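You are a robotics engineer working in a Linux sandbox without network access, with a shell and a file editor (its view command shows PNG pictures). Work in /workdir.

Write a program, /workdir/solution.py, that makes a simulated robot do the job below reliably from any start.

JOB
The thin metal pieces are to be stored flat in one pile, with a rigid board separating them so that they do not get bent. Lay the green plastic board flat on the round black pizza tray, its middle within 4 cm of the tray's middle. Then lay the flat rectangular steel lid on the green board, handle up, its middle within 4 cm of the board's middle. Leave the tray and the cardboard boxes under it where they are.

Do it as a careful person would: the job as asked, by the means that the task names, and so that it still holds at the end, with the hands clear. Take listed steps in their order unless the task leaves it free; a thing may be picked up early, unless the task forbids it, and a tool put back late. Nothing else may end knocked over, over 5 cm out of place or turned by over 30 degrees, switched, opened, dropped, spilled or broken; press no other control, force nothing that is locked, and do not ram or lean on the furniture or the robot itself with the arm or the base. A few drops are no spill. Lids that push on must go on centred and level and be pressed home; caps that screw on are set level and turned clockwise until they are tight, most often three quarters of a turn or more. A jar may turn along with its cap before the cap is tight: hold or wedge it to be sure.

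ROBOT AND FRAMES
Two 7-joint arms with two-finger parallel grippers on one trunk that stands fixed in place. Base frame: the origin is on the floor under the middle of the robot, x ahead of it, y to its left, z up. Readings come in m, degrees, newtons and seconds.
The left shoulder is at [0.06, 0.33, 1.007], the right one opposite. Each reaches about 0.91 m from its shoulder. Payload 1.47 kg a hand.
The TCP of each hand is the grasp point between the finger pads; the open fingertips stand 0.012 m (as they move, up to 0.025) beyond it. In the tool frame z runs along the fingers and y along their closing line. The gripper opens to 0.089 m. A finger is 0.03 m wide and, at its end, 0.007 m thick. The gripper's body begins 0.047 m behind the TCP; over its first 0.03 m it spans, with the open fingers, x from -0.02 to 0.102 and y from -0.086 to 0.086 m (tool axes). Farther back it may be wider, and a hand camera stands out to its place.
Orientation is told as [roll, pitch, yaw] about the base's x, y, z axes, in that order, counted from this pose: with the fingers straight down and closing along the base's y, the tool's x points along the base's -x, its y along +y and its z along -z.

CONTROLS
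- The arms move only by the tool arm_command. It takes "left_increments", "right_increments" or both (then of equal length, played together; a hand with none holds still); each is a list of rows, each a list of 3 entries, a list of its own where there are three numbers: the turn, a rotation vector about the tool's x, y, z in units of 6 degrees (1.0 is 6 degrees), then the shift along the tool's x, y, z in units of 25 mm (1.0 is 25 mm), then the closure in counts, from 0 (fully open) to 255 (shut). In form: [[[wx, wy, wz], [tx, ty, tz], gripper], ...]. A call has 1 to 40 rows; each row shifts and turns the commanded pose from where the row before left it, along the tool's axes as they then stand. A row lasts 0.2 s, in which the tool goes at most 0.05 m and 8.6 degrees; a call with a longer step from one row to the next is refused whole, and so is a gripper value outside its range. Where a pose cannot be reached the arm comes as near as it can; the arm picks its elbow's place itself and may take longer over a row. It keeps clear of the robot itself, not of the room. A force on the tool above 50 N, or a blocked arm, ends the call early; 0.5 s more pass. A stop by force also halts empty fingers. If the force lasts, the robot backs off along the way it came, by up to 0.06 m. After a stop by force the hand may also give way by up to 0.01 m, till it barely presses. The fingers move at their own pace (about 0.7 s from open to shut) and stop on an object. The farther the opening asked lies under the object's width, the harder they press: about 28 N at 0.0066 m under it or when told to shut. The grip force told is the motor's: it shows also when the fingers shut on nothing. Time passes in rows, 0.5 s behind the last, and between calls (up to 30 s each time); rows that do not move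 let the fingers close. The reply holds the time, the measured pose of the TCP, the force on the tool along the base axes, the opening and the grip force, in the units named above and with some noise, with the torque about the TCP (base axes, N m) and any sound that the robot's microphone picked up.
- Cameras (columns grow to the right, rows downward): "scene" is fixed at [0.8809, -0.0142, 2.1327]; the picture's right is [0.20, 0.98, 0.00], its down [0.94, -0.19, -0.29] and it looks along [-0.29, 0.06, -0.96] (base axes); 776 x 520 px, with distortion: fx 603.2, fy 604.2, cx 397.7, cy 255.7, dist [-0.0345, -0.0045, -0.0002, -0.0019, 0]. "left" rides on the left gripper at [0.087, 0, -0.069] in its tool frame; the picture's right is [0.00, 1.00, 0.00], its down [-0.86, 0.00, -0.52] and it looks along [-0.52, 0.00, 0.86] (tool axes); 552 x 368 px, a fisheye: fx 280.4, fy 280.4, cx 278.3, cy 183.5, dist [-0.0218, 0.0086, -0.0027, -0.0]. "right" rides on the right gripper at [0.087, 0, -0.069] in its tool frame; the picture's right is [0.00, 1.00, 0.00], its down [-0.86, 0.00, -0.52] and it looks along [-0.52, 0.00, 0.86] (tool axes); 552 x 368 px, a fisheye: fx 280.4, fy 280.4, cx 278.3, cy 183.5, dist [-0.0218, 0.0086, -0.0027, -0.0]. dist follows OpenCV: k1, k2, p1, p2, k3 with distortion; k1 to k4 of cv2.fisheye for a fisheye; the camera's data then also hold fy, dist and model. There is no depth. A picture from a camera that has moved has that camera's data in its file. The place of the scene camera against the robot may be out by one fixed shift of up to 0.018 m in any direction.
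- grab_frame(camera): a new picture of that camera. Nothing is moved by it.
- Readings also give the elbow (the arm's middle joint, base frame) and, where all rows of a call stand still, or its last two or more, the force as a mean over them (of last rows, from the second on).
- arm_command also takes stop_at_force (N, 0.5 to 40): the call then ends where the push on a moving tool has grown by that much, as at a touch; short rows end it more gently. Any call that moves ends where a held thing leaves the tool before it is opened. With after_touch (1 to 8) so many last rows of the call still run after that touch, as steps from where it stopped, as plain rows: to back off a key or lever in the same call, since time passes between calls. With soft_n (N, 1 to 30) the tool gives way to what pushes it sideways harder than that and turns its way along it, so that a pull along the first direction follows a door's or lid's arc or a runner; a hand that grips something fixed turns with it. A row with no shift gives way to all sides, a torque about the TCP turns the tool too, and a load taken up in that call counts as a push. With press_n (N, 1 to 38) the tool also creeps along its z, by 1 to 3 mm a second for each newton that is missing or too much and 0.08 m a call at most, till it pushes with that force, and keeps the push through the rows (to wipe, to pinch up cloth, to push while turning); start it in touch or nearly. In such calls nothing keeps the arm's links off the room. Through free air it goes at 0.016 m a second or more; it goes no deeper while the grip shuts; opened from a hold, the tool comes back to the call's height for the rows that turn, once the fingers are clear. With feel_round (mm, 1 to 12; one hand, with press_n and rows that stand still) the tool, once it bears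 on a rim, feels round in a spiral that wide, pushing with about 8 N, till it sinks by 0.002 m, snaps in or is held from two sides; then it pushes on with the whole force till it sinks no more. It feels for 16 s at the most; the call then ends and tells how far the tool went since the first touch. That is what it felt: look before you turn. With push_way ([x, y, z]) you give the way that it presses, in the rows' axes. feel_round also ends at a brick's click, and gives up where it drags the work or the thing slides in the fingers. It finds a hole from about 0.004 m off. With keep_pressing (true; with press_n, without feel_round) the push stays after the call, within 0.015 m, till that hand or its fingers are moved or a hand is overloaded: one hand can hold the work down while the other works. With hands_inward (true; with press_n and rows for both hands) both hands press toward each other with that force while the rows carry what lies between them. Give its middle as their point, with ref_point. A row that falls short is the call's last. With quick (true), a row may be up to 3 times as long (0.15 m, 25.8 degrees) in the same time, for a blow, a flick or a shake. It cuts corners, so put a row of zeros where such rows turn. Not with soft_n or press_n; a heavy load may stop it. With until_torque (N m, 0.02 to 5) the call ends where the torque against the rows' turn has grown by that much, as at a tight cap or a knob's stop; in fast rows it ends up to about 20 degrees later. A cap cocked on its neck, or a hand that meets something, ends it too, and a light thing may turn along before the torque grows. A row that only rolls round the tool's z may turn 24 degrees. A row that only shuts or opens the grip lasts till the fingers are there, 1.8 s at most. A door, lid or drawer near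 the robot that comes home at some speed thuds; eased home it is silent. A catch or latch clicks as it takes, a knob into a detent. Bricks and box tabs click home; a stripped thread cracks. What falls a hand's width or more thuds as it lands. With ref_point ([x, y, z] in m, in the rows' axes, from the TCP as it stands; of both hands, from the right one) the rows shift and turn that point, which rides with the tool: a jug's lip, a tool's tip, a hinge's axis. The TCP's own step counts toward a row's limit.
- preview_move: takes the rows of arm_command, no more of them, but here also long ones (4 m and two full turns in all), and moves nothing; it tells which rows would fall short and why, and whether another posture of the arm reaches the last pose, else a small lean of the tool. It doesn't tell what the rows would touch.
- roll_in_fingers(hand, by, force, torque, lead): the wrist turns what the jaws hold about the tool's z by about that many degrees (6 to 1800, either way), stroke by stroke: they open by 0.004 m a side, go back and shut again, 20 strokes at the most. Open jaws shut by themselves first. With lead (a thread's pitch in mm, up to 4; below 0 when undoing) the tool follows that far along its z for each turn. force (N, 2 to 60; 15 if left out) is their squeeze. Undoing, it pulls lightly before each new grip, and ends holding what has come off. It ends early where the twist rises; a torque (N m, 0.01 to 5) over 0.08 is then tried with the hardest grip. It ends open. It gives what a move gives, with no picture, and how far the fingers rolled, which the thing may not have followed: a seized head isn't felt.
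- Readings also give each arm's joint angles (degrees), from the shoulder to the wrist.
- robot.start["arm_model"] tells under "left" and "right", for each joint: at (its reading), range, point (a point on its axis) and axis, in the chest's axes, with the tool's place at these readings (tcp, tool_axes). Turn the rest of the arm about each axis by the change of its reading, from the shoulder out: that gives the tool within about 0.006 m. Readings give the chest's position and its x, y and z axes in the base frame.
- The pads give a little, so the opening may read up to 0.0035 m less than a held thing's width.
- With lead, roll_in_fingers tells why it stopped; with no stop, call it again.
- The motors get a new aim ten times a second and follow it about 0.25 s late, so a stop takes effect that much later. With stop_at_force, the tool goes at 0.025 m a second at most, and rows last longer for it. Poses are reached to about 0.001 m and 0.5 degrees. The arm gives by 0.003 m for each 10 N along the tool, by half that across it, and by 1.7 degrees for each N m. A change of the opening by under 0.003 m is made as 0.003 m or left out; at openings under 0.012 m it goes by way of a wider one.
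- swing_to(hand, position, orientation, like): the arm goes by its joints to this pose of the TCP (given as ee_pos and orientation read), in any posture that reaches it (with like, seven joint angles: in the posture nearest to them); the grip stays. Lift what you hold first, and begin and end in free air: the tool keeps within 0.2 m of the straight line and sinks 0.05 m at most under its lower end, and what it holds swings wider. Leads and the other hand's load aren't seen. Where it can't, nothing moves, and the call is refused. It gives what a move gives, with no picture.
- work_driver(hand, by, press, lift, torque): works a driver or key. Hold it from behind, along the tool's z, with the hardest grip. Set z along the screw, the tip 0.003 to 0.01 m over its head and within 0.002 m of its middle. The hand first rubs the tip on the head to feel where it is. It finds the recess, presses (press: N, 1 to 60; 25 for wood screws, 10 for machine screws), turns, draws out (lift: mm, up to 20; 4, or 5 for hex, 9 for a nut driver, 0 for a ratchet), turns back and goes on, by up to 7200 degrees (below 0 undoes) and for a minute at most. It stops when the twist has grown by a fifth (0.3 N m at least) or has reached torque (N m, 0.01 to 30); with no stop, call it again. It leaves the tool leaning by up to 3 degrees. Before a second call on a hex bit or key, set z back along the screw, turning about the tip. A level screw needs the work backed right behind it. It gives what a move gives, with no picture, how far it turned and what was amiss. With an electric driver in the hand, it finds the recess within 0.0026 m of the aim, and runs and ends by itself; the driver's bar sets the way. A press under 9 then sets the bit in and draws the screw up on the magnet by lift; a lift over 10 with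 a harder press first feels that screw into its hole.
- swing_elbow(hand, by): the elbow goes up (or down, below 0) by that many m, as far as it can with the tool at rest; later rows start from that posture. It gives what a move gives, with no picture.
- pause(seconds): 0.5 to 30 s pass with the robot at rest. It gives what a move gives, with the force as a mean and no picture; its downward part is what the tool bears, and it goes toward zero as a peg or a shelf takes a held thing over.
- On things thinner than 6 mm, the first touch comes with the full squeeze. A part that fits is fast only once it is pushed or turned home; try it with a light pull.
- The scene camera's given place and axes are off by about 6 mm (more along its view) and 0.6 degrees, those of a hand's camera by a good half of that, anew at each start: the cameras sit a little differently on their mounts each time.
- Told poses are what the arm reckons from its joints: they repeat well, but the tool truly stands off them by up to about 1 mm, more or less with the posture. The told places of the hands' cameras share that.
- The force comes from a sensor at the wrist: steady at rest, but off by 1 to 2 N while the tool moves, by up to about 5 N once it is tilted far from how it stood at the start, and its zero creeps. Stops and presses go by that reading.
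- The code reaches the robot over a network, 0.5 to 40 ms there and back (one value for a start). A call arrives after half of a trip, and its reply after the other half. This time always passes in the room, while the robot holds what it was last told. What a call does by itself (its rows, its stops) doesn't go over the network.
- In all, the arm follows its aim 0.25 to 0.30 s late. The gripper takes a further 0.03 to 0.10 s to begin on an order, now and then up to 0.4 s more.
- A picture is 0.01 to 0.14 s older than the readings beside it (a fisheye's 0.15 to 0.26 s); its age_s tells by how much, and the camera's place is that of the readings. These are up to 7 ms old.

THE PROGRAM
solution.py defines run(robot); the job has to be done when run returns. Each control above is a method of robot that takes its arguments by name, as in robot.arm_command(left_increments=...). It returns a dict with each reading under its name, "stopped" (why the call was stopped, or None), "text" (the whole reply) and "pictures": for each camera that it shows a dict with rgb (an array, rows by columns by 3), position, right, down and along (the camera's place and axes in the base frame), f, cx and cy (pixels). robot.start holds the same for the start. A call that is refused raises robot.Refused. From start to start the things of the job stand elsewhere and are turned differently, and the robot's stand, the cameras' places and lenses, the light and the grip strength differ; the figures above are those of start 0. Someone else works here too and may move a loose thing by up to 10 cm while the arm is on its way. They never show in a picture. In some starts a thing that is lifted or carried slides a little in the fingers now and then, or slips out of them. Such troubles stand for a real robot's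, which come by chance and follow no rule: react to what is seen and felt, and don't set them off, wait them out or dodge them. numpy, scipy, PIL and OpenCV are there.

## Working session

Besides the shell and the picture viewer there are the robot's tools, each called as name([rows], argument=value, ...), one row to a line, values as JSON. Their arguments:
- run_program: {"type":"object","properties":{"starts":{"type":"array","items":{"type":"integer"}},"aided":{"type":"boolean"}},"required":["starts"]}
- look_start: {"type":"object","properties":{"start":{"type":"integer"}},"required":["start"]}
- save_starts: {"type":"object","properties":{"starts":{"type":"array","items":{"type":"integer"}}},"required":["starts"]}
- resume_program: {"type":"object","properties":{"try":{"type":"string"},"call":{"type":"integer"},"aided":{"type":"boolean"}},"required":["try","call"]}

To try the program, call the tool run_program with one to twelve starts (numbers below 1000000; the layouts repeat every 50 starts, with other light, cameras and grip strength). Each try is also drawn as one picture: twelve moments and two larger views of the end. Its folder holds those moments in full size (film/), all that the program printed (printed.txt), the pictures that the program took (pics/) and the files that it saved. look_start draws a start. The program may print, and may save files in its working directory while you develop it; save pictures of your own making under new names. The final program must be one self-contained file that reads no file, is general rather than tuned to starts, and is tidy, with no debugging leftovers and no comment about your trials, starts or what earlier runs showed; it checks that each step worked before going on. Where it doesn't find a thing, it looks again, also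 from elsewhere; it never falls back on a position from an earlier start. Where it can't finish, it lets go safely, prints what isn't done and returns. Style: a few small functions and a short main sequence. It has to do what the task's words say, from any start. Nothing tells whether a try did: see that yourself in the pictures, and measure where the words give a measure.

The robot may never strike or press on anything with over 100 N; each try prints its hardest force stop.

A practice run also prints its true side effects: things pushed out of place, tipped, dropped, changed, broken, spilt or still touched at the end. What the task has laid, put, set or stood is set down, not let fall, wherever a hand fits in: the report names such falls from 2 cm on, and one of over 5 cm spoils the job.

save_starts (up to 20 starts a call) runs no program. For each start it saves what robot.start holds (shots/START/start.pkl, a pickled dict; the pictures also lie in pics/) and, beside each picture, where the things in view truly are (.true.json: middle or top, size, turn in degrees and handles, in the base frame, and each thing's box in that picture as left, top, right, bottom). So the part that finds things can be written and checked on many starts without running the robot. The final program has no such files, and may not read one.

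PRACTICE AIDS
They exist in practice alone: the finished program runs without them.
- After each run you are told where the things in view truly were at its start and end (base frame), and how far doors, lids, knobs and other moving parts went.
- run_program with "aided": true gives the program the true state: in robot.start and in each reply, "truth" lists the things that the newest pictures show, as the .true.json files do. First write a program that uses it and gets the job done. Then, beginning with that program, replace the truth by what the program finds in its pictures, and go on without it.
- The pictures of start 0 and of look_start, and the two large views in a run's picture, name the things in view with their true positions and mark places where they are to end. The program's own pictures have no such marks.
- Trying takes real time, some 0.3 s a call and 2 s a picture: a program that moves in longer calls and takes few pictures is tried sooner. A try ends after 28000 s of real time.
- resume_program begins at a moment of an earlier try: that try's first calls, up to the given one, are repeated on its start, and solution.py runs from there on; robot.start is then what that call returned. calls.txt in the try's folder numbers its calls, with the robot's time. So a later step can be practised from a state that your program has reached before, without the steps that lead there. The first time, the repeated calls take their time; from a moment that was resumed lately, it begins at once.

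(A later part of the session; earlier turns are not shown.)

View /workdir/pics/m0.png

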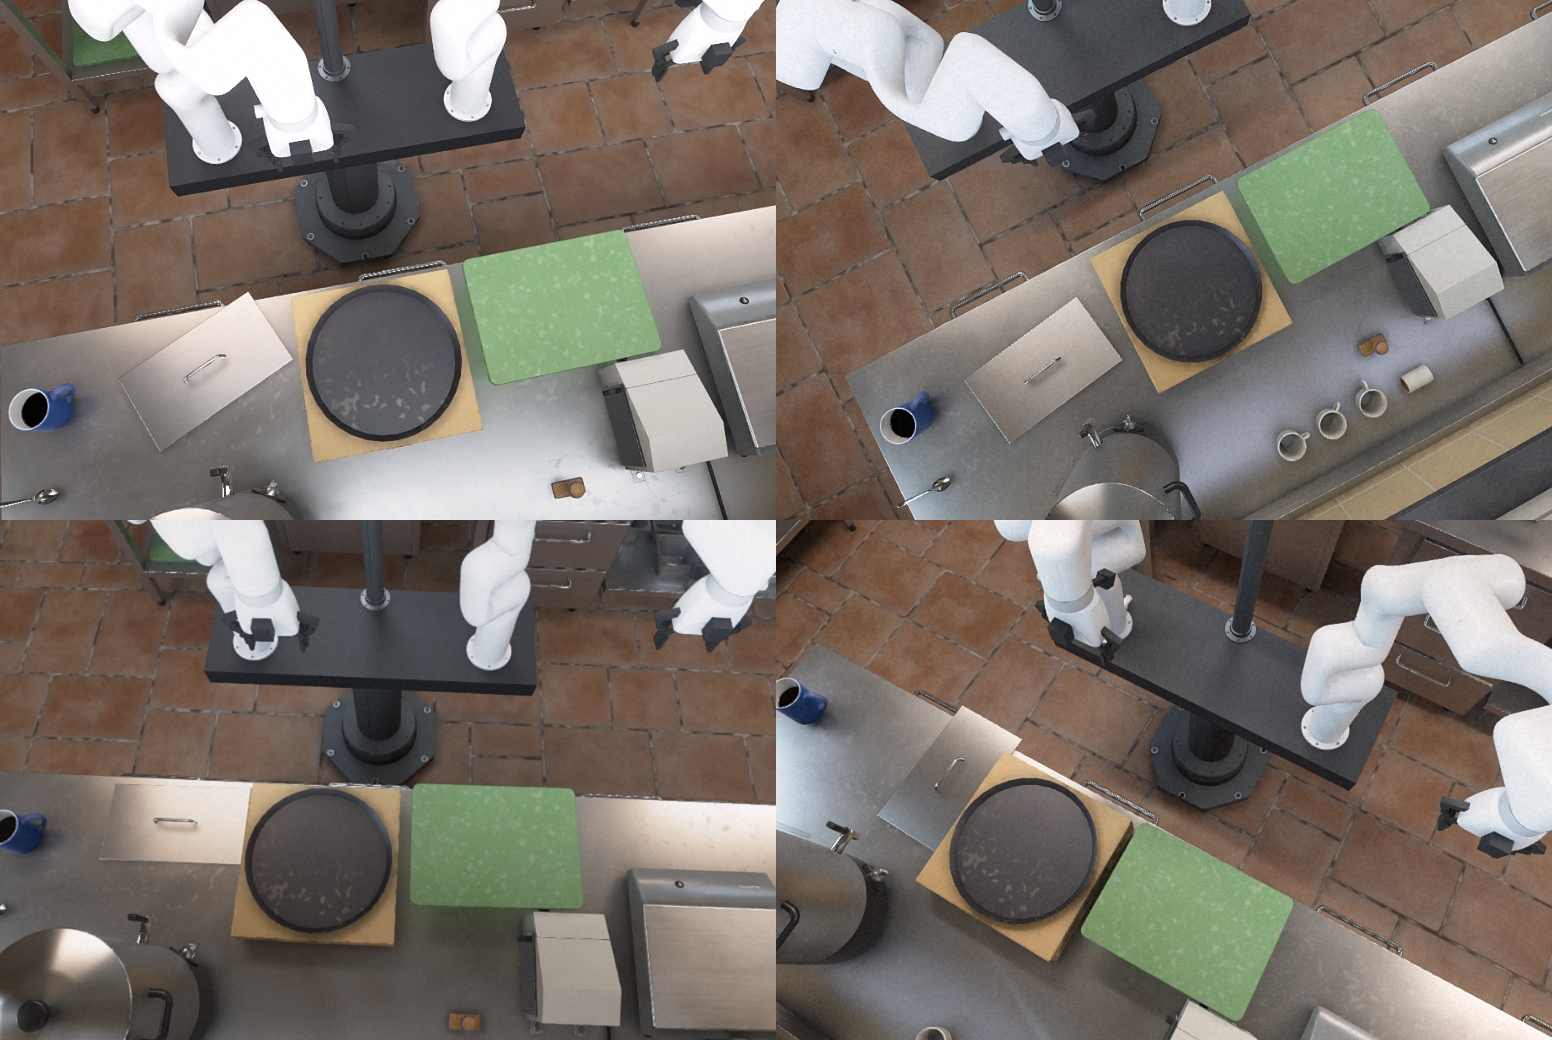

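View /workdir/pics/m4.png

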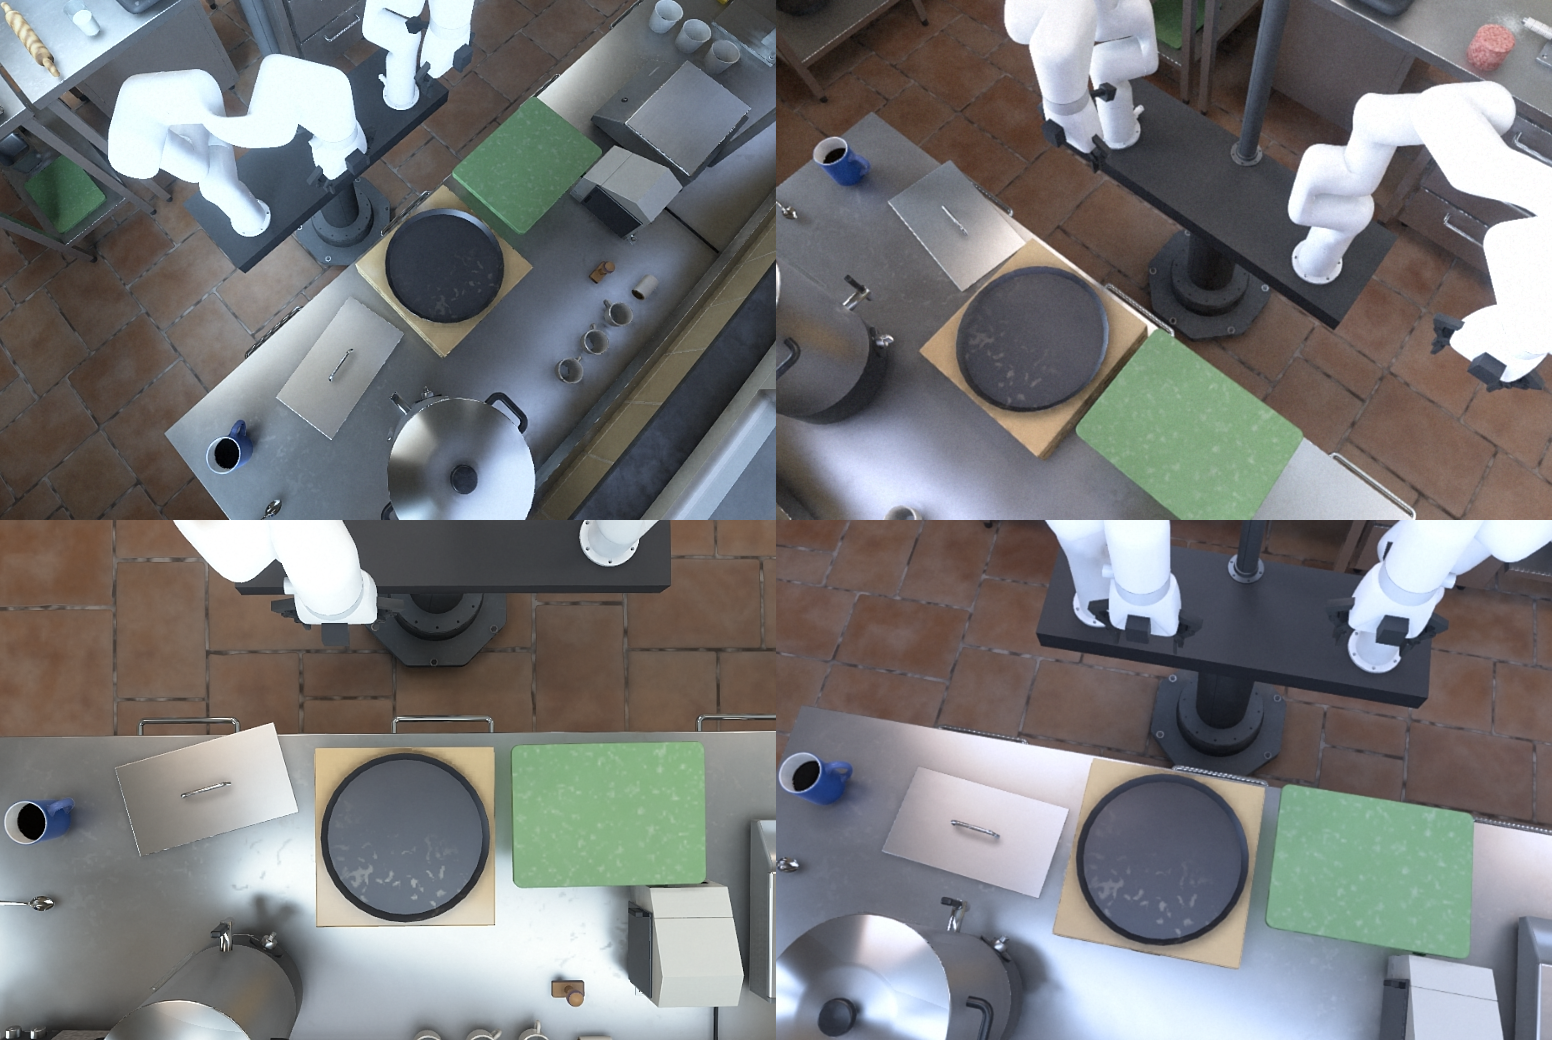

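View /workdir/pics/m8.png

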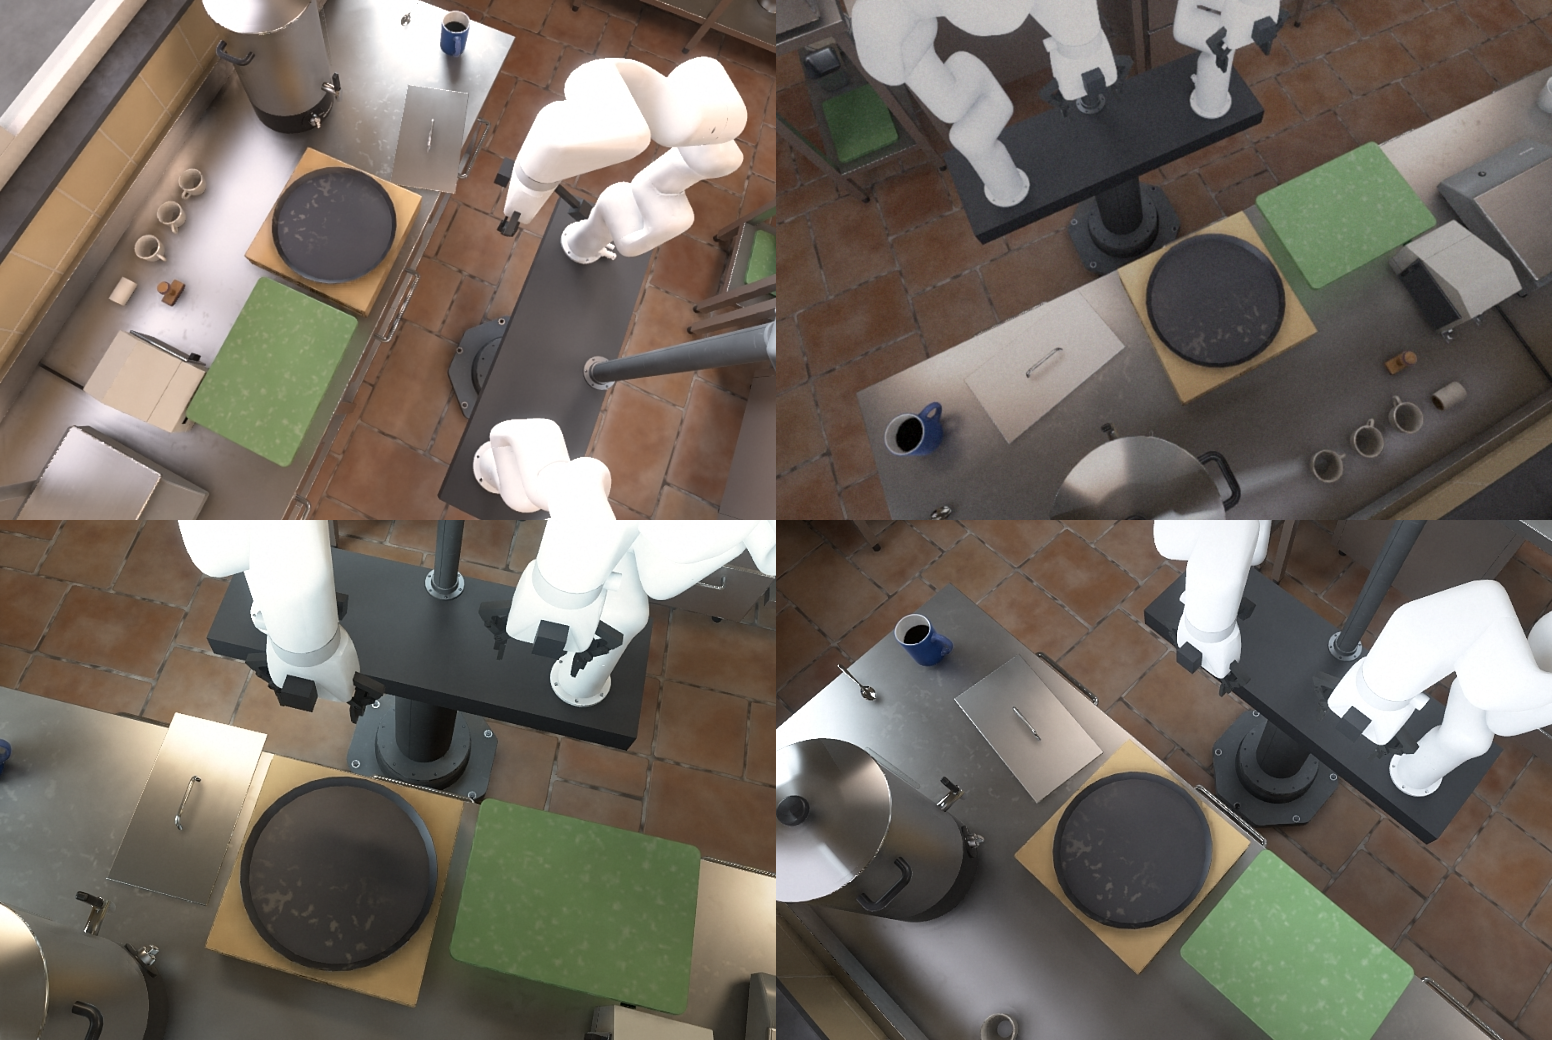

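```bash
cd /workdir; python3 -c "
from PIL import Image
im=Image.new('RGB',(552*3,368*3))
for i,(s,c) in enumerate([(7,'left'),(26,'left'),(27,'left'),(10,'left'),(10,'right'),(6,'right'),(18,'right'),(28,'right'),(12,'left')]):
    im.paste(Image.open(f'shots/{s}/pics/000_{c}.png'),(552*(i%3),368*(i//3)))
im.save('pics/h.png')
"
python3 - <<'E'
import json,glob
seen={}
for f in sorted(glob.glob('/workdir/shots/*/pics/*.true.json')):
    t=json.load(open(f))
    tray=None
    sc=json.load(open(f.rsplit('/',1)[0]+'/000_scene.true.json'))
    tr=[x for x in sc['things'] if x['name']=='pizza tray'][0]['centre']
    for th in t['things']:
        if th['name'] not in seen:
            seen[th['name']]=1; print(f,tr,th)
E
```

```text
/workdir/shots/0/pics/000_left.true.json [0.72, -0.01, 0.969] {'name': 'prep board', 'centre': [0.681, 0.347, 0.989], 'size': [0.34, 0.25, 0.018], 'yaw': 91.0, 'tilt': 0, 'foot_top_z': [0.98, 0.998], 'box': [45, 253, 226, 353]}
/workdir/shots/0/pics/000_left.true.json [0.72, -0.01, 0.969] {'name': 'pizza tray', 'centre': [0.72, -0.01, 0.969], 'size': [0.3, 0.285, 0.018], 'yaw': 90.0, 'tilt': 0, 'foot_top_z': [0.96, 0.978], 'box': [-6, 242, 84, 329]}
/workdir/shots/0/pics/000_left.true.json [0.72, -0.01, 0.969] {'name': 'pan lid', 'centre': [0.658, -0.373, 0.898], 'size': [0.177, 0.316, 0.037], 'yaw': 25.0, 'tilt': 0, 'foot_top_z': [0.879, 0.916], 'handles': [[0.658, -0.373, 0.911]], 'box': [-33, 201, -2, 265]}
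/workdir/shots/0/pics/000_left.true.json [0.72, -0.01, 0.969] {'name': 'pizza box', 'centre': [0.72, -0.01, 0.94], 'size': [0.32, 0.32, 0.04], 'yaw': 90.0, 'tilt': 0, 'foot_top_z': [0.92, 0.96], 'box': [-19, 223, 94, 328]}
/workdir/shots/10/pics/000_left.true.json [0.62, -0.01, 0.969] {'name': 'water urn tap lever', 'centre': [0.765, -0.32, 1.053], 'handles': [[0.765, -0.32, 1.066]], 'moves': 'turns', 'axis': [0.0, -1.0, 0.0], 'pivot': [0.765, -0.32, 1.028], 'now': 0.0, 'shut_open': [0.0, 60.0]}
/workdir/shots/13/pics/000_left.true.json [0.67, -0.01, 0.969] {'name': 'label scale tare button', 'centre': [0.686, 0.74, 0.944], 'handles': [[0.686, 0.74, 0.946]], 'moves': 'slides', 'axis': [0.51, 0.0, -0.86], 'now': -0.0, 'shut_open': [0.0, 0.002], 'box': [330, 304, 340, 314]}
/workdir/shots/26/pics/000_left.true.json [0.67, -0.06, 0.969] {'name': 'small steel pan', 'centre': [0.638, 0.3, 0.93], 'size': [0.176, 0.162, 0.1], 'yaw': 90.0, 'tilt': 0, 'foot_top_z': [0.88, 0.98]}
```

View /workdir/pics/h.png

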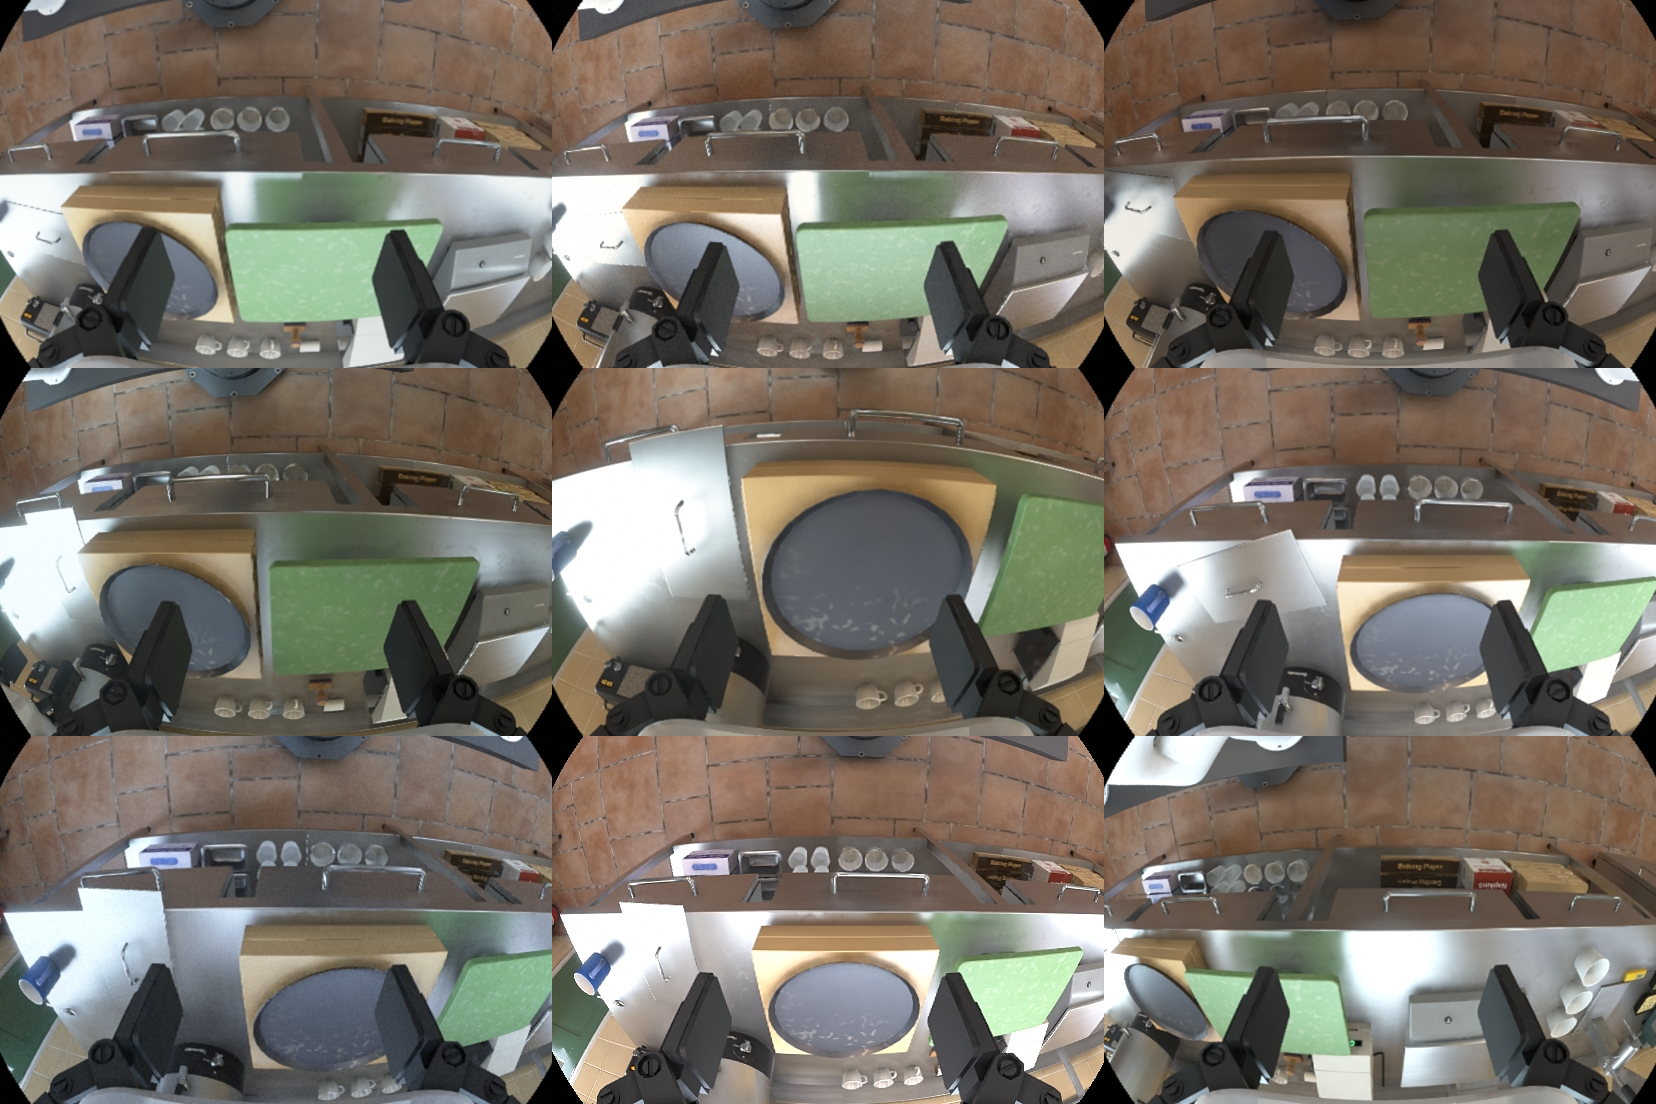

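```bash
mkdir -p /workdir/dev; cd /workdir/dev; cat > kin.py <<'E'
import pickle, numpy as np
from scipy.spatial.transform import Rotation as Rot
from scipy.optimize import least_squares
d=pickle.load(open('/workdir/shots/0/start.pkl','rb'))
M=d['arm_model']; CH=np.array(d['chest position'])
def fk(h,q,pts=False):
    m=M[h]; R=np.eye(3); t=np.zeros(3); P=[]
    for a,p,ax,qq in zip(m['at'],m['point'],m['axis'],q):
        ax=np.array(ax)/np.linalg.norm(ax); p=np.array(p)
        P.append(R@p+t+CH)
        r=Rot.from_rotvec(ax*np.radians(qq-a)).as_matrix()
        t=t+R@(p-r@p); R=R@r
    out=(R@np.array(m['tcp'])+t+CH, R@np.array(m['tool_axes']).T)
    return out+(np.array(P),) if pts else out
def ik(h,p,R,q0,w=0.0002):
    lo,hi=np.array(M[h]['range']).T
    q0=np.clip(q0,lo+1e-3,hi-1e-3)
    def f(q):
        a,b=fk(h,q)
        return np.r_[(a-p)*10,Rot.from_matrix(b@R.T).as_rotvec(),w*np.radians(q-q0)]
    r=least_squares(f,q0,bounds=(lo,hi),x_scale=57.)
    return r.x,np.linalg.norm(f(r.x)[:6])
def side(yaw,up,pitch=0):
    z=np.array([np.cos(np.radians(yaw)),np.sin(np.radians(yaw)),0]); y=np.array([0,0,up*1.])
    R=np.c_[np.cross(y,z),y,z]
    return Rot.from_rotvec(np.cross([0,0,1],z)*np.radians(pitch)).as_matrix()@R
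if __name__=='__main__':
    np.set_printoptions(precision=3,suppress=True,linewidth=150)
    for h in M: print(h,fk(h,[0]*7,True))
    rng=np.random.default_rng(0)
    for h,p,yaw in [('left',[.47,.3,.989],0),('left',[.57,.3,.989],0),('left',[.47,-.05,.989],0),('left',[.47,.45,.989],0),('right',[.47,.2,.989],0),('right',[.47,-.2,.989],0)]:
        for up in (1,-1):
            print(h,p,yaw,up)
            for k in range(6):
                q0=np.array(M[h]['at'])+rng.normal(0,50,7)*(k>0)
                q,e=ik(h,np.array(p),side(yaw,up),q0)
                if e<1e-2: print('   ',q.round(0),fk(h,q,True)[2][3])
E
python3 kin.py
```

```text
left (array([-0.041,  0.33 ,  1.889]), array([[-1.,  0., -0.],
       [-0., -1., -0.],
       [-0., -0.,  1.]]), array([[ 0.06 ,  0.33 ,  1.007],
       [ 0.06 ,  0.33 ,  1.007],
       [ 0.06 ,  0.33 ,  1.3  ],
       [ 0.112,  0.33 ,  1.3  ],
       [ 0.035,  0.33 ,  1.643],
       [ 0.035,  0.33 ,  1.643],
       [-0.041,  0.33 ,  1.74 ]]))
right (array([-0.041, -0.33 ,  1.889]), array([[-1., -0.,  0.],
       [ 0., -1.,  0.],
       [ 0.,  0.,  1.]]), array([[ 0.06 , -0.33 ,  1.007],
       [ 0.06 , -0.33 ,  1.007],
       [ 0.06 , -0.33 ,  1.3  ],
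       [ 0.112, -0.33 ,  1.3  ],
       [ 0.035, -0.33 ,  1.643],
       [ 0.035, -0.33 ,  1.643],
       [-0.041, -0.33 ,  1.74 ]]))
left [0.47, 0.3, 0.989] 0 1
    [ 67.  37. -60. 172.  12. -95. 123.] [0.177 0.165 1.226]
    [ 67.  37. -60. 172.  12. -95. 123.] [0.177 0.165 1.226]
    [ 67.  37. -60. 172.  12. -95. 123.] [0.177 0.165 1.226]
    [-126.  114.   64.  173.  170.   51.  152.] [-0.052  0.567  0.866]
    [ 67.  37. -60. 172.  12. -95. 123.] [0.177 0.165 1.226]
left [0.47, 0.3, 0.989] 0 -1
    [ 61. -84. -91. 174. 175.  55.   7.] [-0.035  0.611  1.036]
    [ 61. -84. -91. 174. 175.  55.   7.] [-0.035  0.611  1.036]
    [ 61. -84. -91. 174. 175.  55.   7.] [-0.035  0.611  1.036]
    [ 61. -84. -91. 174. 175.  55.   7.] [-0.035  0.611  1.036]
    [ 61. -84. -91. 174. 175.  55.   7.] [-0.035  0.611  1.036]
    [ -23.  -37.   38.  172. -169.   48.  104.] [-0.061  0.245  1.265]
left [0.57, 0.3, 0.989] 0 1
    [  5.  25.   1. 152.   7. -87.  89.] [0.23  0.313 1.251]
    [ 42.  30. -38. 153.   8. -85. 108.] [0.218 0.231 1.239]
    [-103.  -87.   95.  155.    5.  -79.  175.] [0.179 0.057 1.017]
    [ -2.  25.   9. 152.   6. -88.  86.] [0.231 0.327 1.251]
    [  2.  25.   5. 152.   6. -87.  88.] [0.23  0.319 1.251]
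left [0.57, 0.3, 0.989] 0 -1
    [  83. -100.  -96.  155.  175.   58.   -8.] [0.075 0.622 0.953]
    [  83. -100.  -96.  155.  175.   58.   -8.] [0.075 0.622 0.953]
    [  -6.   -9.   12.  154. -173.   56.   88.] [0.067 0.32  1.305]
    [ -49.  -15.   56.  154. -173.   55.   98.] [0.062 0.267 1.298]
    [-103. -116.   85.  155.    1.  -77.   26.] [0.172 0.084 0.883]
    [  83. -100.  -96.  155.  175.   58.   -8.] [0.075 0.622 0.953]
left [0.47, -0.05, 0.989] 0 1
    [-42. -93.  94. 139.  10.  -1. 174.] [-0.121  0.094  0.989]
    [ -42. -114.   95.  131.   76.   14.  125.] [-0.104  0.113  0.886]
    [-15. 116.  89. 138. 150. 118. 159.] [0.327 0.345 0.876]
    [ -42. -116.   95.  131.   78.   16.  124.] [-0.101  0.117  0.875]
    [-42. -96.  97. 137.  34.  -0. 155.] [-0.119  0.095  0.97 ]
    [138.  93. -86. 139.  10.  -1. 175.] [-0.121  0.094  0.989]
left [0.47, -0.05, 0.989] 0 -1
    [ -56.  -25.  115.  131. -102.   56.   62.] [0.018 0.183 1.262]
    [ -54.  -27.  113.  131. -101.   54.   62.] [0.011 0.179 1.259]
    [ -53.  -28.  112.  131. -100.   53.   62.] [0.006 0.176 1.256]
left [0.47, 0.45, 0.989] 0 1
    [-38.  21.   2. 164. -36. -94.  86.] [0.184 0.423 1.261]
    [  76.  -48. -113.  170.  -34.  -71.   49.] [0.051 0.565 1.189]
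    [-37. -24.   8. 169. 145.  62. -68.] [0.005 0.28  1.295]
    [-86. -50.  67. 173. 159.  80. -38.] [0.092 0.115 1.211]
    [  88.   91.  -84.  174. -173.   86.   -0.] [0.12  0.038 0.998]
    [-87. -54.  71. 173. 162.  81. -34.] [0.1   0.1   1.192]
left [0.47, 0.45, 0.989] 0 -1
    [-28. -24.  -2. 169. 144.  60. 109.] [-0.005  0.298  1.296]
    [ 111.   33. -136.  171.  150.   71.  126.] [0.049 0.197 1.273]
    [-23. -24.  -7. 169. 144.  58. 107.] [-0.009  0.308  1.296]
    [-15. -25. -16. 168. 144.  57. 104.] [-0.018  0.324  1.294]
    [-61. -29.  34. 171. 148.  68. 121.] [0.035 0.223 1.284]
    [ -5. -26. -27. 168. 143.  54. 101.] [-0.029  0.346  1.291]
right [0.47, 0.2, 0.989] 0 1
    [  63.   33.   11.  101. -107.   81.   45.] [ 0.145 -0.145  1.224]
    [ 84.  34. -16. 101. -98.  70.  46.] [ 0.096 -0.127  1.222]
    [  84.   67.  -19.   59.   96.  -69. -144.] [ 0.107 -0.044  1.073]
    [ 17. 118. 104. 105. 147. 113. -21.] [ 0.298 -0.204  0.881]
    [ -54. -106.   85.  105.   34.   24.  -21.] [-0.064 -0.071  0.929]
    [  29.   47.   55.  103. -129.  102.   35.] [ 0.245 -0.178  1.184]
right [0.47, 0.2, 0.989] 0 -1
    [  69.   33.    3.  101. -104.   78. -135.] [ 0.131 -0.14   1.225]
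    [ -53.  -90.   92.  107.   -4.   20. -175.] [-0.073 -0.064  1.006]
    [ 96.  75. -48.  57. 125. -56.  29.] [ 0.071 -0.035  1.047]
    [ 81.  67. -12.  59.  90. -72.  37.] [ 0.118 -0.047  1.077]
    [ -56. -116.   79.  103.   52.   30.  148.] [-0.048 -0.08   0.888]
right [0.47, -0.2, 0.989] 0 1
    [-67. -61. 107. 171.  31. -61. -36.] [ 0.001 -0.068  1.135]
    [ 146.  118.  -69.  158.  155.   22. -123.] [-0.12  -0.15   0.853]
    [ 47.  22.  -9. 163.  38. -92. -84.] [ 0.172 -0.221  1.26 ]
    [-73. -48. 113. 169.  37. -68. -50.] [ 0.039 -0.093  1.186]
right [0.47, -0.2, 0.989] 0 -1
    [  34.  -23.   -1.  168. -142.   62. -111.] [ 0.006 -0.368  1.297]
    [-40. -99.  99. 156. 175.  17.  17.] [-0.127 -0.105  0.953]
    [   6.  -25.   29.  167. -141.   54. -102.] [-0.025 -0.313  1.292]
    [  37.  -23.   -5.  168. -143.   62. -112.] [ 0.009 -0.373  1.297]
```

```bash
cd /workdir/dev; cat > lib0.py <<'E'
import numpy as np, cv2, time
from scipy.spatial.transform import Rotation as Rot
np.set_printoptions(precision=4,suppress=True,linewidth=160)
R0=np.diag([-1.,1.,-1.])
def toR(o): return Rot.from_euler('xyz',o,degrees=True).as_matrix()@R0
def toO(R): return [float(v) for v in Rot.from_matrix(R@R0).as_euler('xyz',degrees=True)]
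def side(yaw,up,pitch=0):
    z=np.array([np.cos(np.radians(yaw)),np.sin(np.radians(yaw)),0]); y=np.array([0,0,up*1.])
    R=np.c_[np.cross(y,z),y,z]
    return Rot.from_rotvec(np.cross([0,0,1],z)*np.radians(pitch)).as_matrix()@R
def down(yaw): return toR([0,0,yaw])
class B:
    def __init__(s,robot):
        s.r=robot; s.last=robot.start; s.g={h:(0 if robot.start[h+'_finger_gap']>0.08 else 255) for h in('left','right')}
    def pose(s,h): return np.array(s.last[h+'_ee_pos']),toR(s.last[h+'_orientation'])
    def show(s,h,tag=''):
        l=s.last; p,R=s.pose(h)
        print(tag,'t',l['t'],h,p,'z',R[:,2].round(3),'y',R[:,1].round(3),'F',l[h+'_force'],'M',l[h+'_moment'],'gap',l[h+'_finger_gap'],l[h+'_finger_force'],'q',l[h+'_joint angles'],'stop',l['stopped'])
    def rows(s,h,p,R,step=0.03,turn=6,n=None,frm=None):
        p0,Ra=s.pose(h) if frm is None else frm
        if R is None: R=Ra
        w=Rot.from_matrix(Ra.T@R).as_rotvec(); dp=np.array(p)-p0
        n=n or max(1,int(np.ceil(max(np.linalg.norm(dp)/step,np.degrees(np.linalg.norm(w))/turn))))
        out=[]
        for i in range(n):
            Ri=Ra@Rot.from_rotvec(w*i/n).as_matrix()
            out.append([list(map(float,np.degrees(w/n)/6)),list(map(float,Ri.T@dp/n/0.025)),s.g[h]])
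        return out
    def cmd(s,h,rows,**k):
        s.last=s.r.arm_command(**{h+'_increments':rows},**k); return s.last
    def move(s,h,p,R=None,step=0.03,turn=6,tag='move',**k):
        rows=s.rows(h,p,R,step,turn)
        while rows:
            s.cmd(h,rows[:40],**k); rows=rows[40:]
            if s.last['stopped']: break
        s.show(h,tag)
    def rel(s,h,d,**k): s.move(h,s.pose(h)[0]+d,**k)
    def grip(s,h,g):
        s.g[h]=g; s.cmd(h,[[[0,0,0],[0,0,0],g]]); s.show(h,'grip')
    def swing(s,h,p,R,like=None):
        k={} if like is None else {'like':[float(v) for v in like]}
        s.last=s.r.swing_to(hand=h,position=[float(v) for v in p],orientation=toO(R),**k); s.show(h,'swing')
    def pause(s,h,t=0.5):
        s.last=s.r.pause(seconds=t); s.show(h,'pause')
    def grab(s,c):
        r=s.r.grab_frame(camera=c); s.truth(r); return r['pictures'][c]
    def truth(s,r):
        for t in r.get('truth',[]) or []:
            if t['name'] in('prep board','pan lid','pizza tray'): print('     T',t['name'],t['centre'],t['yaw'],t['tilt'],t['foot_top_z'])
def thing(r,n): return [t for t in r['truth'] if t['name']==n][0]
def lookat(eye,target,up=(0,0,1)):
    a=np.array(target)-eye; a/=np.linalg.norm(a)
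    r=np.cross(a,up); r/=np.linalg.norm(r); d=np.cross(a,r)
    C=np.c_[r,d,a]; T=np.c_[[0,1,0],[-.856,0,-.517],[-.517,0,.856]]
    R=Rot.from_matrix(C@T.T).as_matrix()
    return np.array(eye)-R@[0.087,0,-0.069],R
E
cat > e1.py <<'E'
def run(robot):
    b=B(robot); print(robot.start['truth'])
    c=np.array(thing(robot.start,'prep board')['centre'])
    e=c+[-0.125,0,0]
    R=side(0,1)
    b.swing('left',e+[-0.05,0,0.12],R,[5,25,1,152,7,-87,89])
    print(b.last['text'])
    b.move('right',[0.5,0.0,1.2],down(90))
    b.move('left',e+[-0.04,0,0],R)
    print(b.last['text'], list(b.last['pictures']))
    b.move('left',e+[0.015,0,0],R,stop_at_force=8)
    b.pause('left')
    b.grab('right');b.grab('scene')
    b.grip('left',255)
    b.pause('left')
    b.grab('right')
    for i in range(4):
        b.rel('left',[0,0,0.006]); b.pause('left'); b.grab('scene')
    b.grab('right')
    b.grab('left')
E
cat lib0.py e1.py > ../solution.py
```

```text
(no output)
```

run_program(starts=[0], aided=true)

```text
start 0: the program ran to its end; ended at 26 s after 24 calls; force stops 0; side effects: board green is still touched; picture: runs/003_start0/film.png
truly, at the start (base frame, m): prep board middle [0.681, 0.347, 0.989], turned 91.0 degrees; pizza tray middle [0.72, -0.01, 0.969], turned 90.0 degrees; pan lid middle [0.658, -0.373, 0.898], turned 25.0 degrees; pizza box middle [0.72, -0.01, 0.94], turned 90.0 degrees
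truly, at the end (base frame, m): prep board middle [0.68, 0.346, 1.012], turned 91.0 degrees; pizza tray middle [0.72, -0.01, 0.969], turned 90.0 degrees; pan lid middle [0.658, -0.373, 0.898], turned 25.0 degrees; small steel pan middle [0.688, 0.35, 0.93], turned 90.0 degrees; label printer print button middle [0.803, 0.45, 0.955], slid to -0.0 (shut 0.0, open 0.004); pizza box middle [0.72, -0.01, 0.94], turned 90.0 degrees; label printer roll cover middle [0.922, 0.414, 0.955], turned to 0.0 degrees (shut 0.0, open 100.0); pizza box middle [0.72, -0.01, 0.9], turned 90.0 degrees; cup drawer middle [0.663, 0.07, 0.734], slid to 0.0 (shut 0.0, open 0.32); label scale tare button middle [0.736, 0.74, 0.944], slid to -0.0 (shut 0.0, open 0.002)
truly, parts that move: label printer print button slides from 0 (shut) to 4 (open) mm: -0 at the start, -0 to -0 on the way, -0 at the end; label printer roll cover turns from 0 (shut) to 100 (open) degrees: 0 at the start, 0 to 0 on the way, 0 at the end; cup drawer slides from 0 (shut) to 320 (open) mm: 0 at the start, 0 to 0 on the way, 0 at the end; label scale tare button slides from 0 (shut) to 2 (open) mm: -0 at the start, -0 to -0 on the way, -0 at the end; ramekin drawer slides from 0 (shut) to 320 (open) mm: 0 at the start, 0 to 0 on the way, 0 at the end
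 18.2 left [0.5713 0.347  0.9941] z [ 1.     0.005 -0.017] y [ 0.017 -0.003  1.   ] F [2.1, -0.8, -6.3] M [0.12, 0.67, 0.13] gap 0.0179 27.8 q [-72.7, 80.5, 84.4, 154.2, -1.5, -81.3, 10.8] stop None
     T prep board [0.681, 0.347, 0.991] 91.0 2 [0.979, 1.004]
     T pizza tray [0.72, -0.01, 0.969] 90.0 0 [0.96, 0.978]
     T pan lid [0.658, -0.373, 0.898] 25.0 0 [0.879, 0.916]
move t 19.1 left [0.5703 0.3471 0.9982] z [ 0.999  0.005 -0.031] y [0.031 0.    1.   ] F [1.9, -0.8, -8.3] M [0.02, 1.06, 0.13] gap 0.0179 28.3 q [-73.2, 79.6, 86.1, 154.5, 1.1, -81.0, 10.9] stop None
pause t 20.1 left [0.5704 0.3474 0.999 ] z [ 1.     0.005 -0.03 ] y [0.03 0.   1.  ] F [1.9, -0.6, -8.4] M [0.02, 1.04, 0.09] gap 0.0179 28.1 q [-73.2, 79.6, 86.1, 154.5, 0.9, -81.0, 10.9] stop None
     T prep board [0.68, 0.347, 0.995] 91.0 2 [0.98, 1.01]
     T pizza tray [0.72, -0.01, 0.969] 90.0 0 [0.96, 0.978]
     T pan lid [0.658, -0.373, 0.898] 25.0 0 [0.879, 0.916]
move t 21.6 left [0.5705 0.347  1.0063] z [ 1.     0.003 -0.005] y [0.005 0.    1.   ] F [1.9, -1.0, -7.8] M [0.02, 1.13, 0.1] gap 0.0179 28.0 q [-73.2, 79.5, 86.3, 154.5, -0.2, -81.1, 11.1] stop None
pause t 22.6 left [0.5704 0.3471 1.0061] z [ 1.     0.002 -0.   ] y [ 0.    -0.003  1.   ] F [1.7, -0.8, -7.9] M [0.03, 1.11, 0.13] gap 0.0179 27.6 q [-73.3, 79.3, 85.9, 154.6, -0.9, -81.0, 11.4] stop None
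     T prep board [0.68, 0.347, 1.005] 91.0 1 [0.994, 1.016]
     T pizza tray [0.72, -0.01, 0.969] 90.0 0 [0.96, 0.978]
     T pan lid [0.658, -0.373, 0.898] 25.0 0 [0.879, 0.916]
move t 24.5 left [0.571  0.3465 1.0134] z [ 1.     0.002 -0.   ] y [ 0.    -0.003  1.   ] F [1.9, -0.8, -8.1] M [0.02, 1.07, 0.14] gap 0.0179 28.0 q [-73.4, 78.5, 87.4, 154.5, 0.8, -80.8, 11.4] stop None
pause t 25.5 left [0.571  0.3465 1.0134] z [ 1.     0.002 -0.   ] y [ 0.    -0.003  1.   ] F [1.8, -0.8, -8.0] M [0.03, 1.09, 0.13] gap 0.0179 28.0 q [-73.4, 78.5, 87.4, 154.5, 0.8, -80.8, 11.4] stop None
     T prep board [0.68, 0.346, 1.012] 91.0 1 [1.001, 1.023]
     T pizza tray [0.72, -0.01, 0.969] 90.0 0 [0.96, 0.978]
     T pan lid [0.658, -0.373, 0.898] 25.0 0 [0.879, 0.916]
     T prep board [0.68, 0.346, 1.012] 91.0 1 [1.001, 1.023]
     T pizza tray [0.72, -0.01, 0.969] 90.0 0 [0.96, 0.978]
     T pan lid [0.658, -0.373, 0.898] 25.0 0 [0.879, 0.916]
     T prep board [0.68, 0.346, 1.012] 91.0 1 [1.001, 1.023]
     T pizza tray [0.72, -0.01, 0.969] 90.0 0 [0.96, 0.978]
     T pan lid [0.658, -0.373, 0.898] 25.0 0 [0.879, 0.916]
```

```bash
cd /workdir/runs/003_start0; head -c 5500 printed.txt | cut -c1-330; ls . pics; cat calls.txt | head -30 | cut -c1-150
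```

```text
[{'name': 'prep board', 'centre': [0.681, 0.347, 0.989], 'size': [0.34, 0.25, 0.018], 'yaw': 91.0, 'tilt': 0, 'foot_top_z': [0.98, 0.998]}, {'name': 'pizza tray', 'centre': [0.72, -0.01, 0.969], 'size': [0.3, 0.285, 0.018], 'yaw': 90.0, 'tilt': 0, 'foot_top_z': [0.96, 0.978]}, {'name': 'pan lid', 'centre': [0.658, -0.373, 0.898]
swing t 4.5 left [0.5062 0.3476 1.1091] z [ 1.    -0.003 -0.   ] y [0.    0.002 1.   ] F [2.2, -0.9, 0.6] M [0.01, 0.09, 0.15] gap 0.0888 0.1 q [-85.2, 73.5, 115.7, 163.2, 27.4, -79.5, 9.0] stop None
t: 4.5
left_ee_pos: [0.5062, 0.3476, 1.1091]
left_orientation: [90.0, -0.1, -90.2]
left_force: [2.2, -0.9, 0.6]
left_moment: [0.01, 0.09, 0.15]
left_finger_gap: 0.0888
left_finger_force: 0.1
left_joint angles: [-85.2, 73.5, 115.7, 163.2, 27.4, -79.5, 9.0]
left_elbow: [0.1299, 0.5993, 1.1119]
right_ee_pos: [0.3837, -0.0792, 1.1969]
right_orientation: [-0.1, 0.1, 0.0]
right_force: [0.2, -0.1, 0.1]
right_moment: [0.01, 0.03, -0.01]
right_finger_gap: 0.0888
right_finger_force: 0.0
right_joint angles: [34.4, -7.9, 3.0, 87.3, 0.5, 100.8, -142.6]
right_elbow: [0.0679, -0.321, 1.3041]
chest position: [0.0, -0.0001, 1.0071]
chest axes: [[1.0, 0.0001, 0.0], [-0.0001, 1.0, 0.0], [0.0, 0.0, 1.0]]
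move t 8.4 right [ 0.4685 -0.0223  1.1983] z [-0.006 -0.001 -1.   ] y [-0.906  0.423  0.005] F [-0.1, -0.1, -0.4] M [0.02, -0.01, 0.01] gap 0.0888 0.0 q [4.2, 59.9, 130.7, 51.9, -85.5, 139.0, -175.4] stop None
move t 9.9 left [0.5162 0.3473 0.9884] z [ 1.    -0.002 -0.   ] y [0. 0. 1.] F [1.9, -0.5, 0.8] M [0.01, 0.11, 0.1] gap 0.0888 0.0 q [-77.9, 81.7, 82.1, 164.5, -6.0, -86.4, 10.1] stop None
t: 9.9
left_ee_pos: [0.5162, 0.3473, 0.9884]
left_orientation: [90.0, 0.0, -90.1]
left_force: [1.9, -0.5, 0.8]
left_moment: [0.01, 0.11, 0.1]
left_finger_gap: 0.0888
left_finger_force: 0.0
left_joint angles: [-77.9, 81.7, 82.1, 164.5, -6.0, -86.4, 10.1]
left_elbow: [0.172, 0.6041, 1.042]
right_ee_pos: [0.4683, -0.0222, 1.1984]
right_orientation: [0.1, 0.2, 65.1]
right_force: [0.3, -0.1, -0.4]
right_moment: [0.02, 0.04, 0.0]
right_finger_gap: 0.0888
right_finger_force: 0.0
right_joint angles: [4.2, 59.8, 130.5, 51.9, -85.5, 139.0, -175.5]
right_elbow: [0.2929, -0.2729, 1.184]
left joints allow a turn about the tool's z of: [260.0, -200.0]
chest position: [0.0, -0.0001, 1.0071]
chest axes: [[1.0, 0.0, 0.0], [0.0, 1.0, 0.0], [0.0, 0.0, 1.0]] []
move t 12.7 left [0.5703 0.3471 0.9893] z [ 1.     0.005 -0.   ] y [0. 0. 1.] F [2.2, -0.7, 0.9] M [0.01, 0.14, 0.13] gap 0.0888 0.0 q [-72.5, 81.7, 82.5, 154.2, -4.6, -81.9, 10.9] stop None
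pause t 13.8 left [0.5713 0.347  0.9892] z [ 1.     0.005 -0.   ] y [0. 0. 1.] F [1.7, -0.6, 0.9] M [0.01, 0.13, 0.11] gap 0.0888 0.1 q [-72.3, 81.7, 82.5, 154.0, -4.6, -81.8, 10.9] stop None
     T prep board [0.681, 0.347, 0.989] 91.0 0 [0.98, 0.998]
     T pizza tray [0.72, -0.01, 0.969] 90.0 0 [0.96, 0.978]
     T pan lid [0.658, -0.373, 0.898] 25.0 0 [0.879, 0.916]
     T prep board [0.681, 0.347, 0.989] 91.0 0 [0.98, 0.998]
     T pizza tray [0.72, -0.01, 0.969] 90.0 0 [0.96, 0.978]
     T pan lid [0.658, -0.373, 0.898] 25.0 0 [0.879, 0.916]
grip t 15.3 left [0.5713 0.347  0.9887] z [ 1.     0.005 -0.   ] y [ 0.    -0.002  1.   ] F [1.7, -0.9, 0.9] M [0.12, 0.09, 0.16] gap 0.0179 28.2 q [-72.3, 81.7, 82.5, 154.0, -4.7, -81.8, 10.8] stop None
pause t 16.3 left [0.5713 0.3471 0.9887] z [ 1.     0.005 -0.   ] y [ 0.    -0.002  1.   ] F [2.1, -1.0, 0.9] M [0.02, 0.06, 0.13] gap 0.0179 28.0 q [-72.3, 81.6, 82.5, 154.0, -4.7, -81.8, 10.8] stop None
     T prep board [0.68, 0.347, 0.989] 91.0 0 [0.98, 0.998]
     T pizza tray [0.72, -0.01, 0.969] 90.0 0 [0.96, 0.978]
     T pan lid [0.658, -0.373, 0.898] 25.0 0 [0.879, 0.916]
move t 17.2 left [0.5712 0.347  0.9937] z [ 1.     0.005 -0.016] y [ 0.016 -0.003  1.   ] F [2.1, -0.9, -5.7] M [0.13, 0.54, 0.1] gap 0.0179 27.8 q [-72.7, 80.6, 84.2, 154.2, -1.9, -81.4, 10.8] stop None
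pause t 18.2 left [0.5713 0.347  0.9941] z [ 1.     0.005 -0.017] y [ 0.017 -0.003  1.   ] F [2.1, -0.8, -6.3] M [0.12, 0.67, 0.13] gap 0.0179 27.8 q [-72.7, 80.5, 84.4, 154.2, -1.5, -81.3, 10.8] stop None
     T prep board [0.681, 0.347, 0.991] 91.0 2 [0.979, 1.004]
     T pizza tray [0.72, -0.01, 0.969] 90.0 0 [0.96, 0.978]
     T pan lid [0.658, -0.373, 0.898] 25.0 0 [0.879, 0.916]
move t 19.1 left [0.5703 0.3471 0.9982] z [ 0.999  0.005 -0.031] y [0.031 0.    1.   ] F [1.9, -0.8, -8.3] M [0.02, 1.06, 0.13] gap 0.0179 28.3 q [-73.2, 79.6, 86.1, 154.5, 1.1, -81.0, 10.9] stop None
pause t 20.1 left [0.5704 0.3474 0.999 ] z [ 1.     0.005 -0.03 ] y [0.03 0.   1.  ] F [1.9, -0.6, -8.4] M [0.02, 1.04, 0.09] gap 0.0179 28.1 q [-73.2, 79.6, 86.1, 154.5, 0.9, -81.0, 10.9] stop None
     T prep board [0.68, 0.347, 0.995] 91.0 2 [0.98, 1.01]
     T pizza tray [0.72, -0.01, 0.969] 90.0 0 [0.96, 0.978]
     T pan lid [0.658, -0.373, 0.898] 25.0 0 [0.879, 0.916]
move t 21.6 left [0.5705 0.347  1.0063] z [ 1.     0.003 -0.005] y [0.005 0.    1.   ] F [1.9, -1.0, -7.8] M [0.02, 1.13, 0.1] gap 0.0179 28.0 q [-73.2, 79.5, 86.3, 154.5, -0.2, -81.1, 11.1] stop None
pause t 22.6 left [0.5704 0.3471 1.0061] z [ 1.     0.002 -0.   ] y [ 0.    -0.003  1.   ] F [1.7, -0.8, -7.9] M [0.03, 1.11, 0.13] gap 0.0179 27.6 q [-73.3, 79
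.:
calls.txt
film
film.png
pics
printed.txt
solution.py

pics:
000_left.json
000_left.png
000_right.json
000_right.png
000_scene.json
000_scene.png
008_right.json
008_right.png
009_scene.json
009_scene.png
012_right.json
012_right.png
015_scene.json
015_scene.png
018_scene.json
018_scene.png
021_scene.json
021_scene.png
024_scene.json
024_scene.png
025_right.json
025_right.png
026_left.json
026_left.png
1 4.5 s swing_to
2 8.4 s arm_command
3 9.9 s arm_command
4 12.7 s arm_command
5 13.8 s pause
6 13.8 s grab_frame
7 13.9 s grab_frame
8 15.3 s arm_command
9 16.3 s pause
10 16.4 s grab_frame
11 17.2 s arm_command
12 18.2 s pause
13 18.2 s grab_frame
14 19.1 s arm_command
15 20.1 s pause
16 20.1 s grab_frame
17 21.6 s arm_command
18 22.6 s pause
19 22.7 s grab_frame
20 24.5 s arm_command
21 25.5 s pause
22 25.6 s grab_frame
23 25.6 s grab_frame
24 25.7 s grab_frame
```

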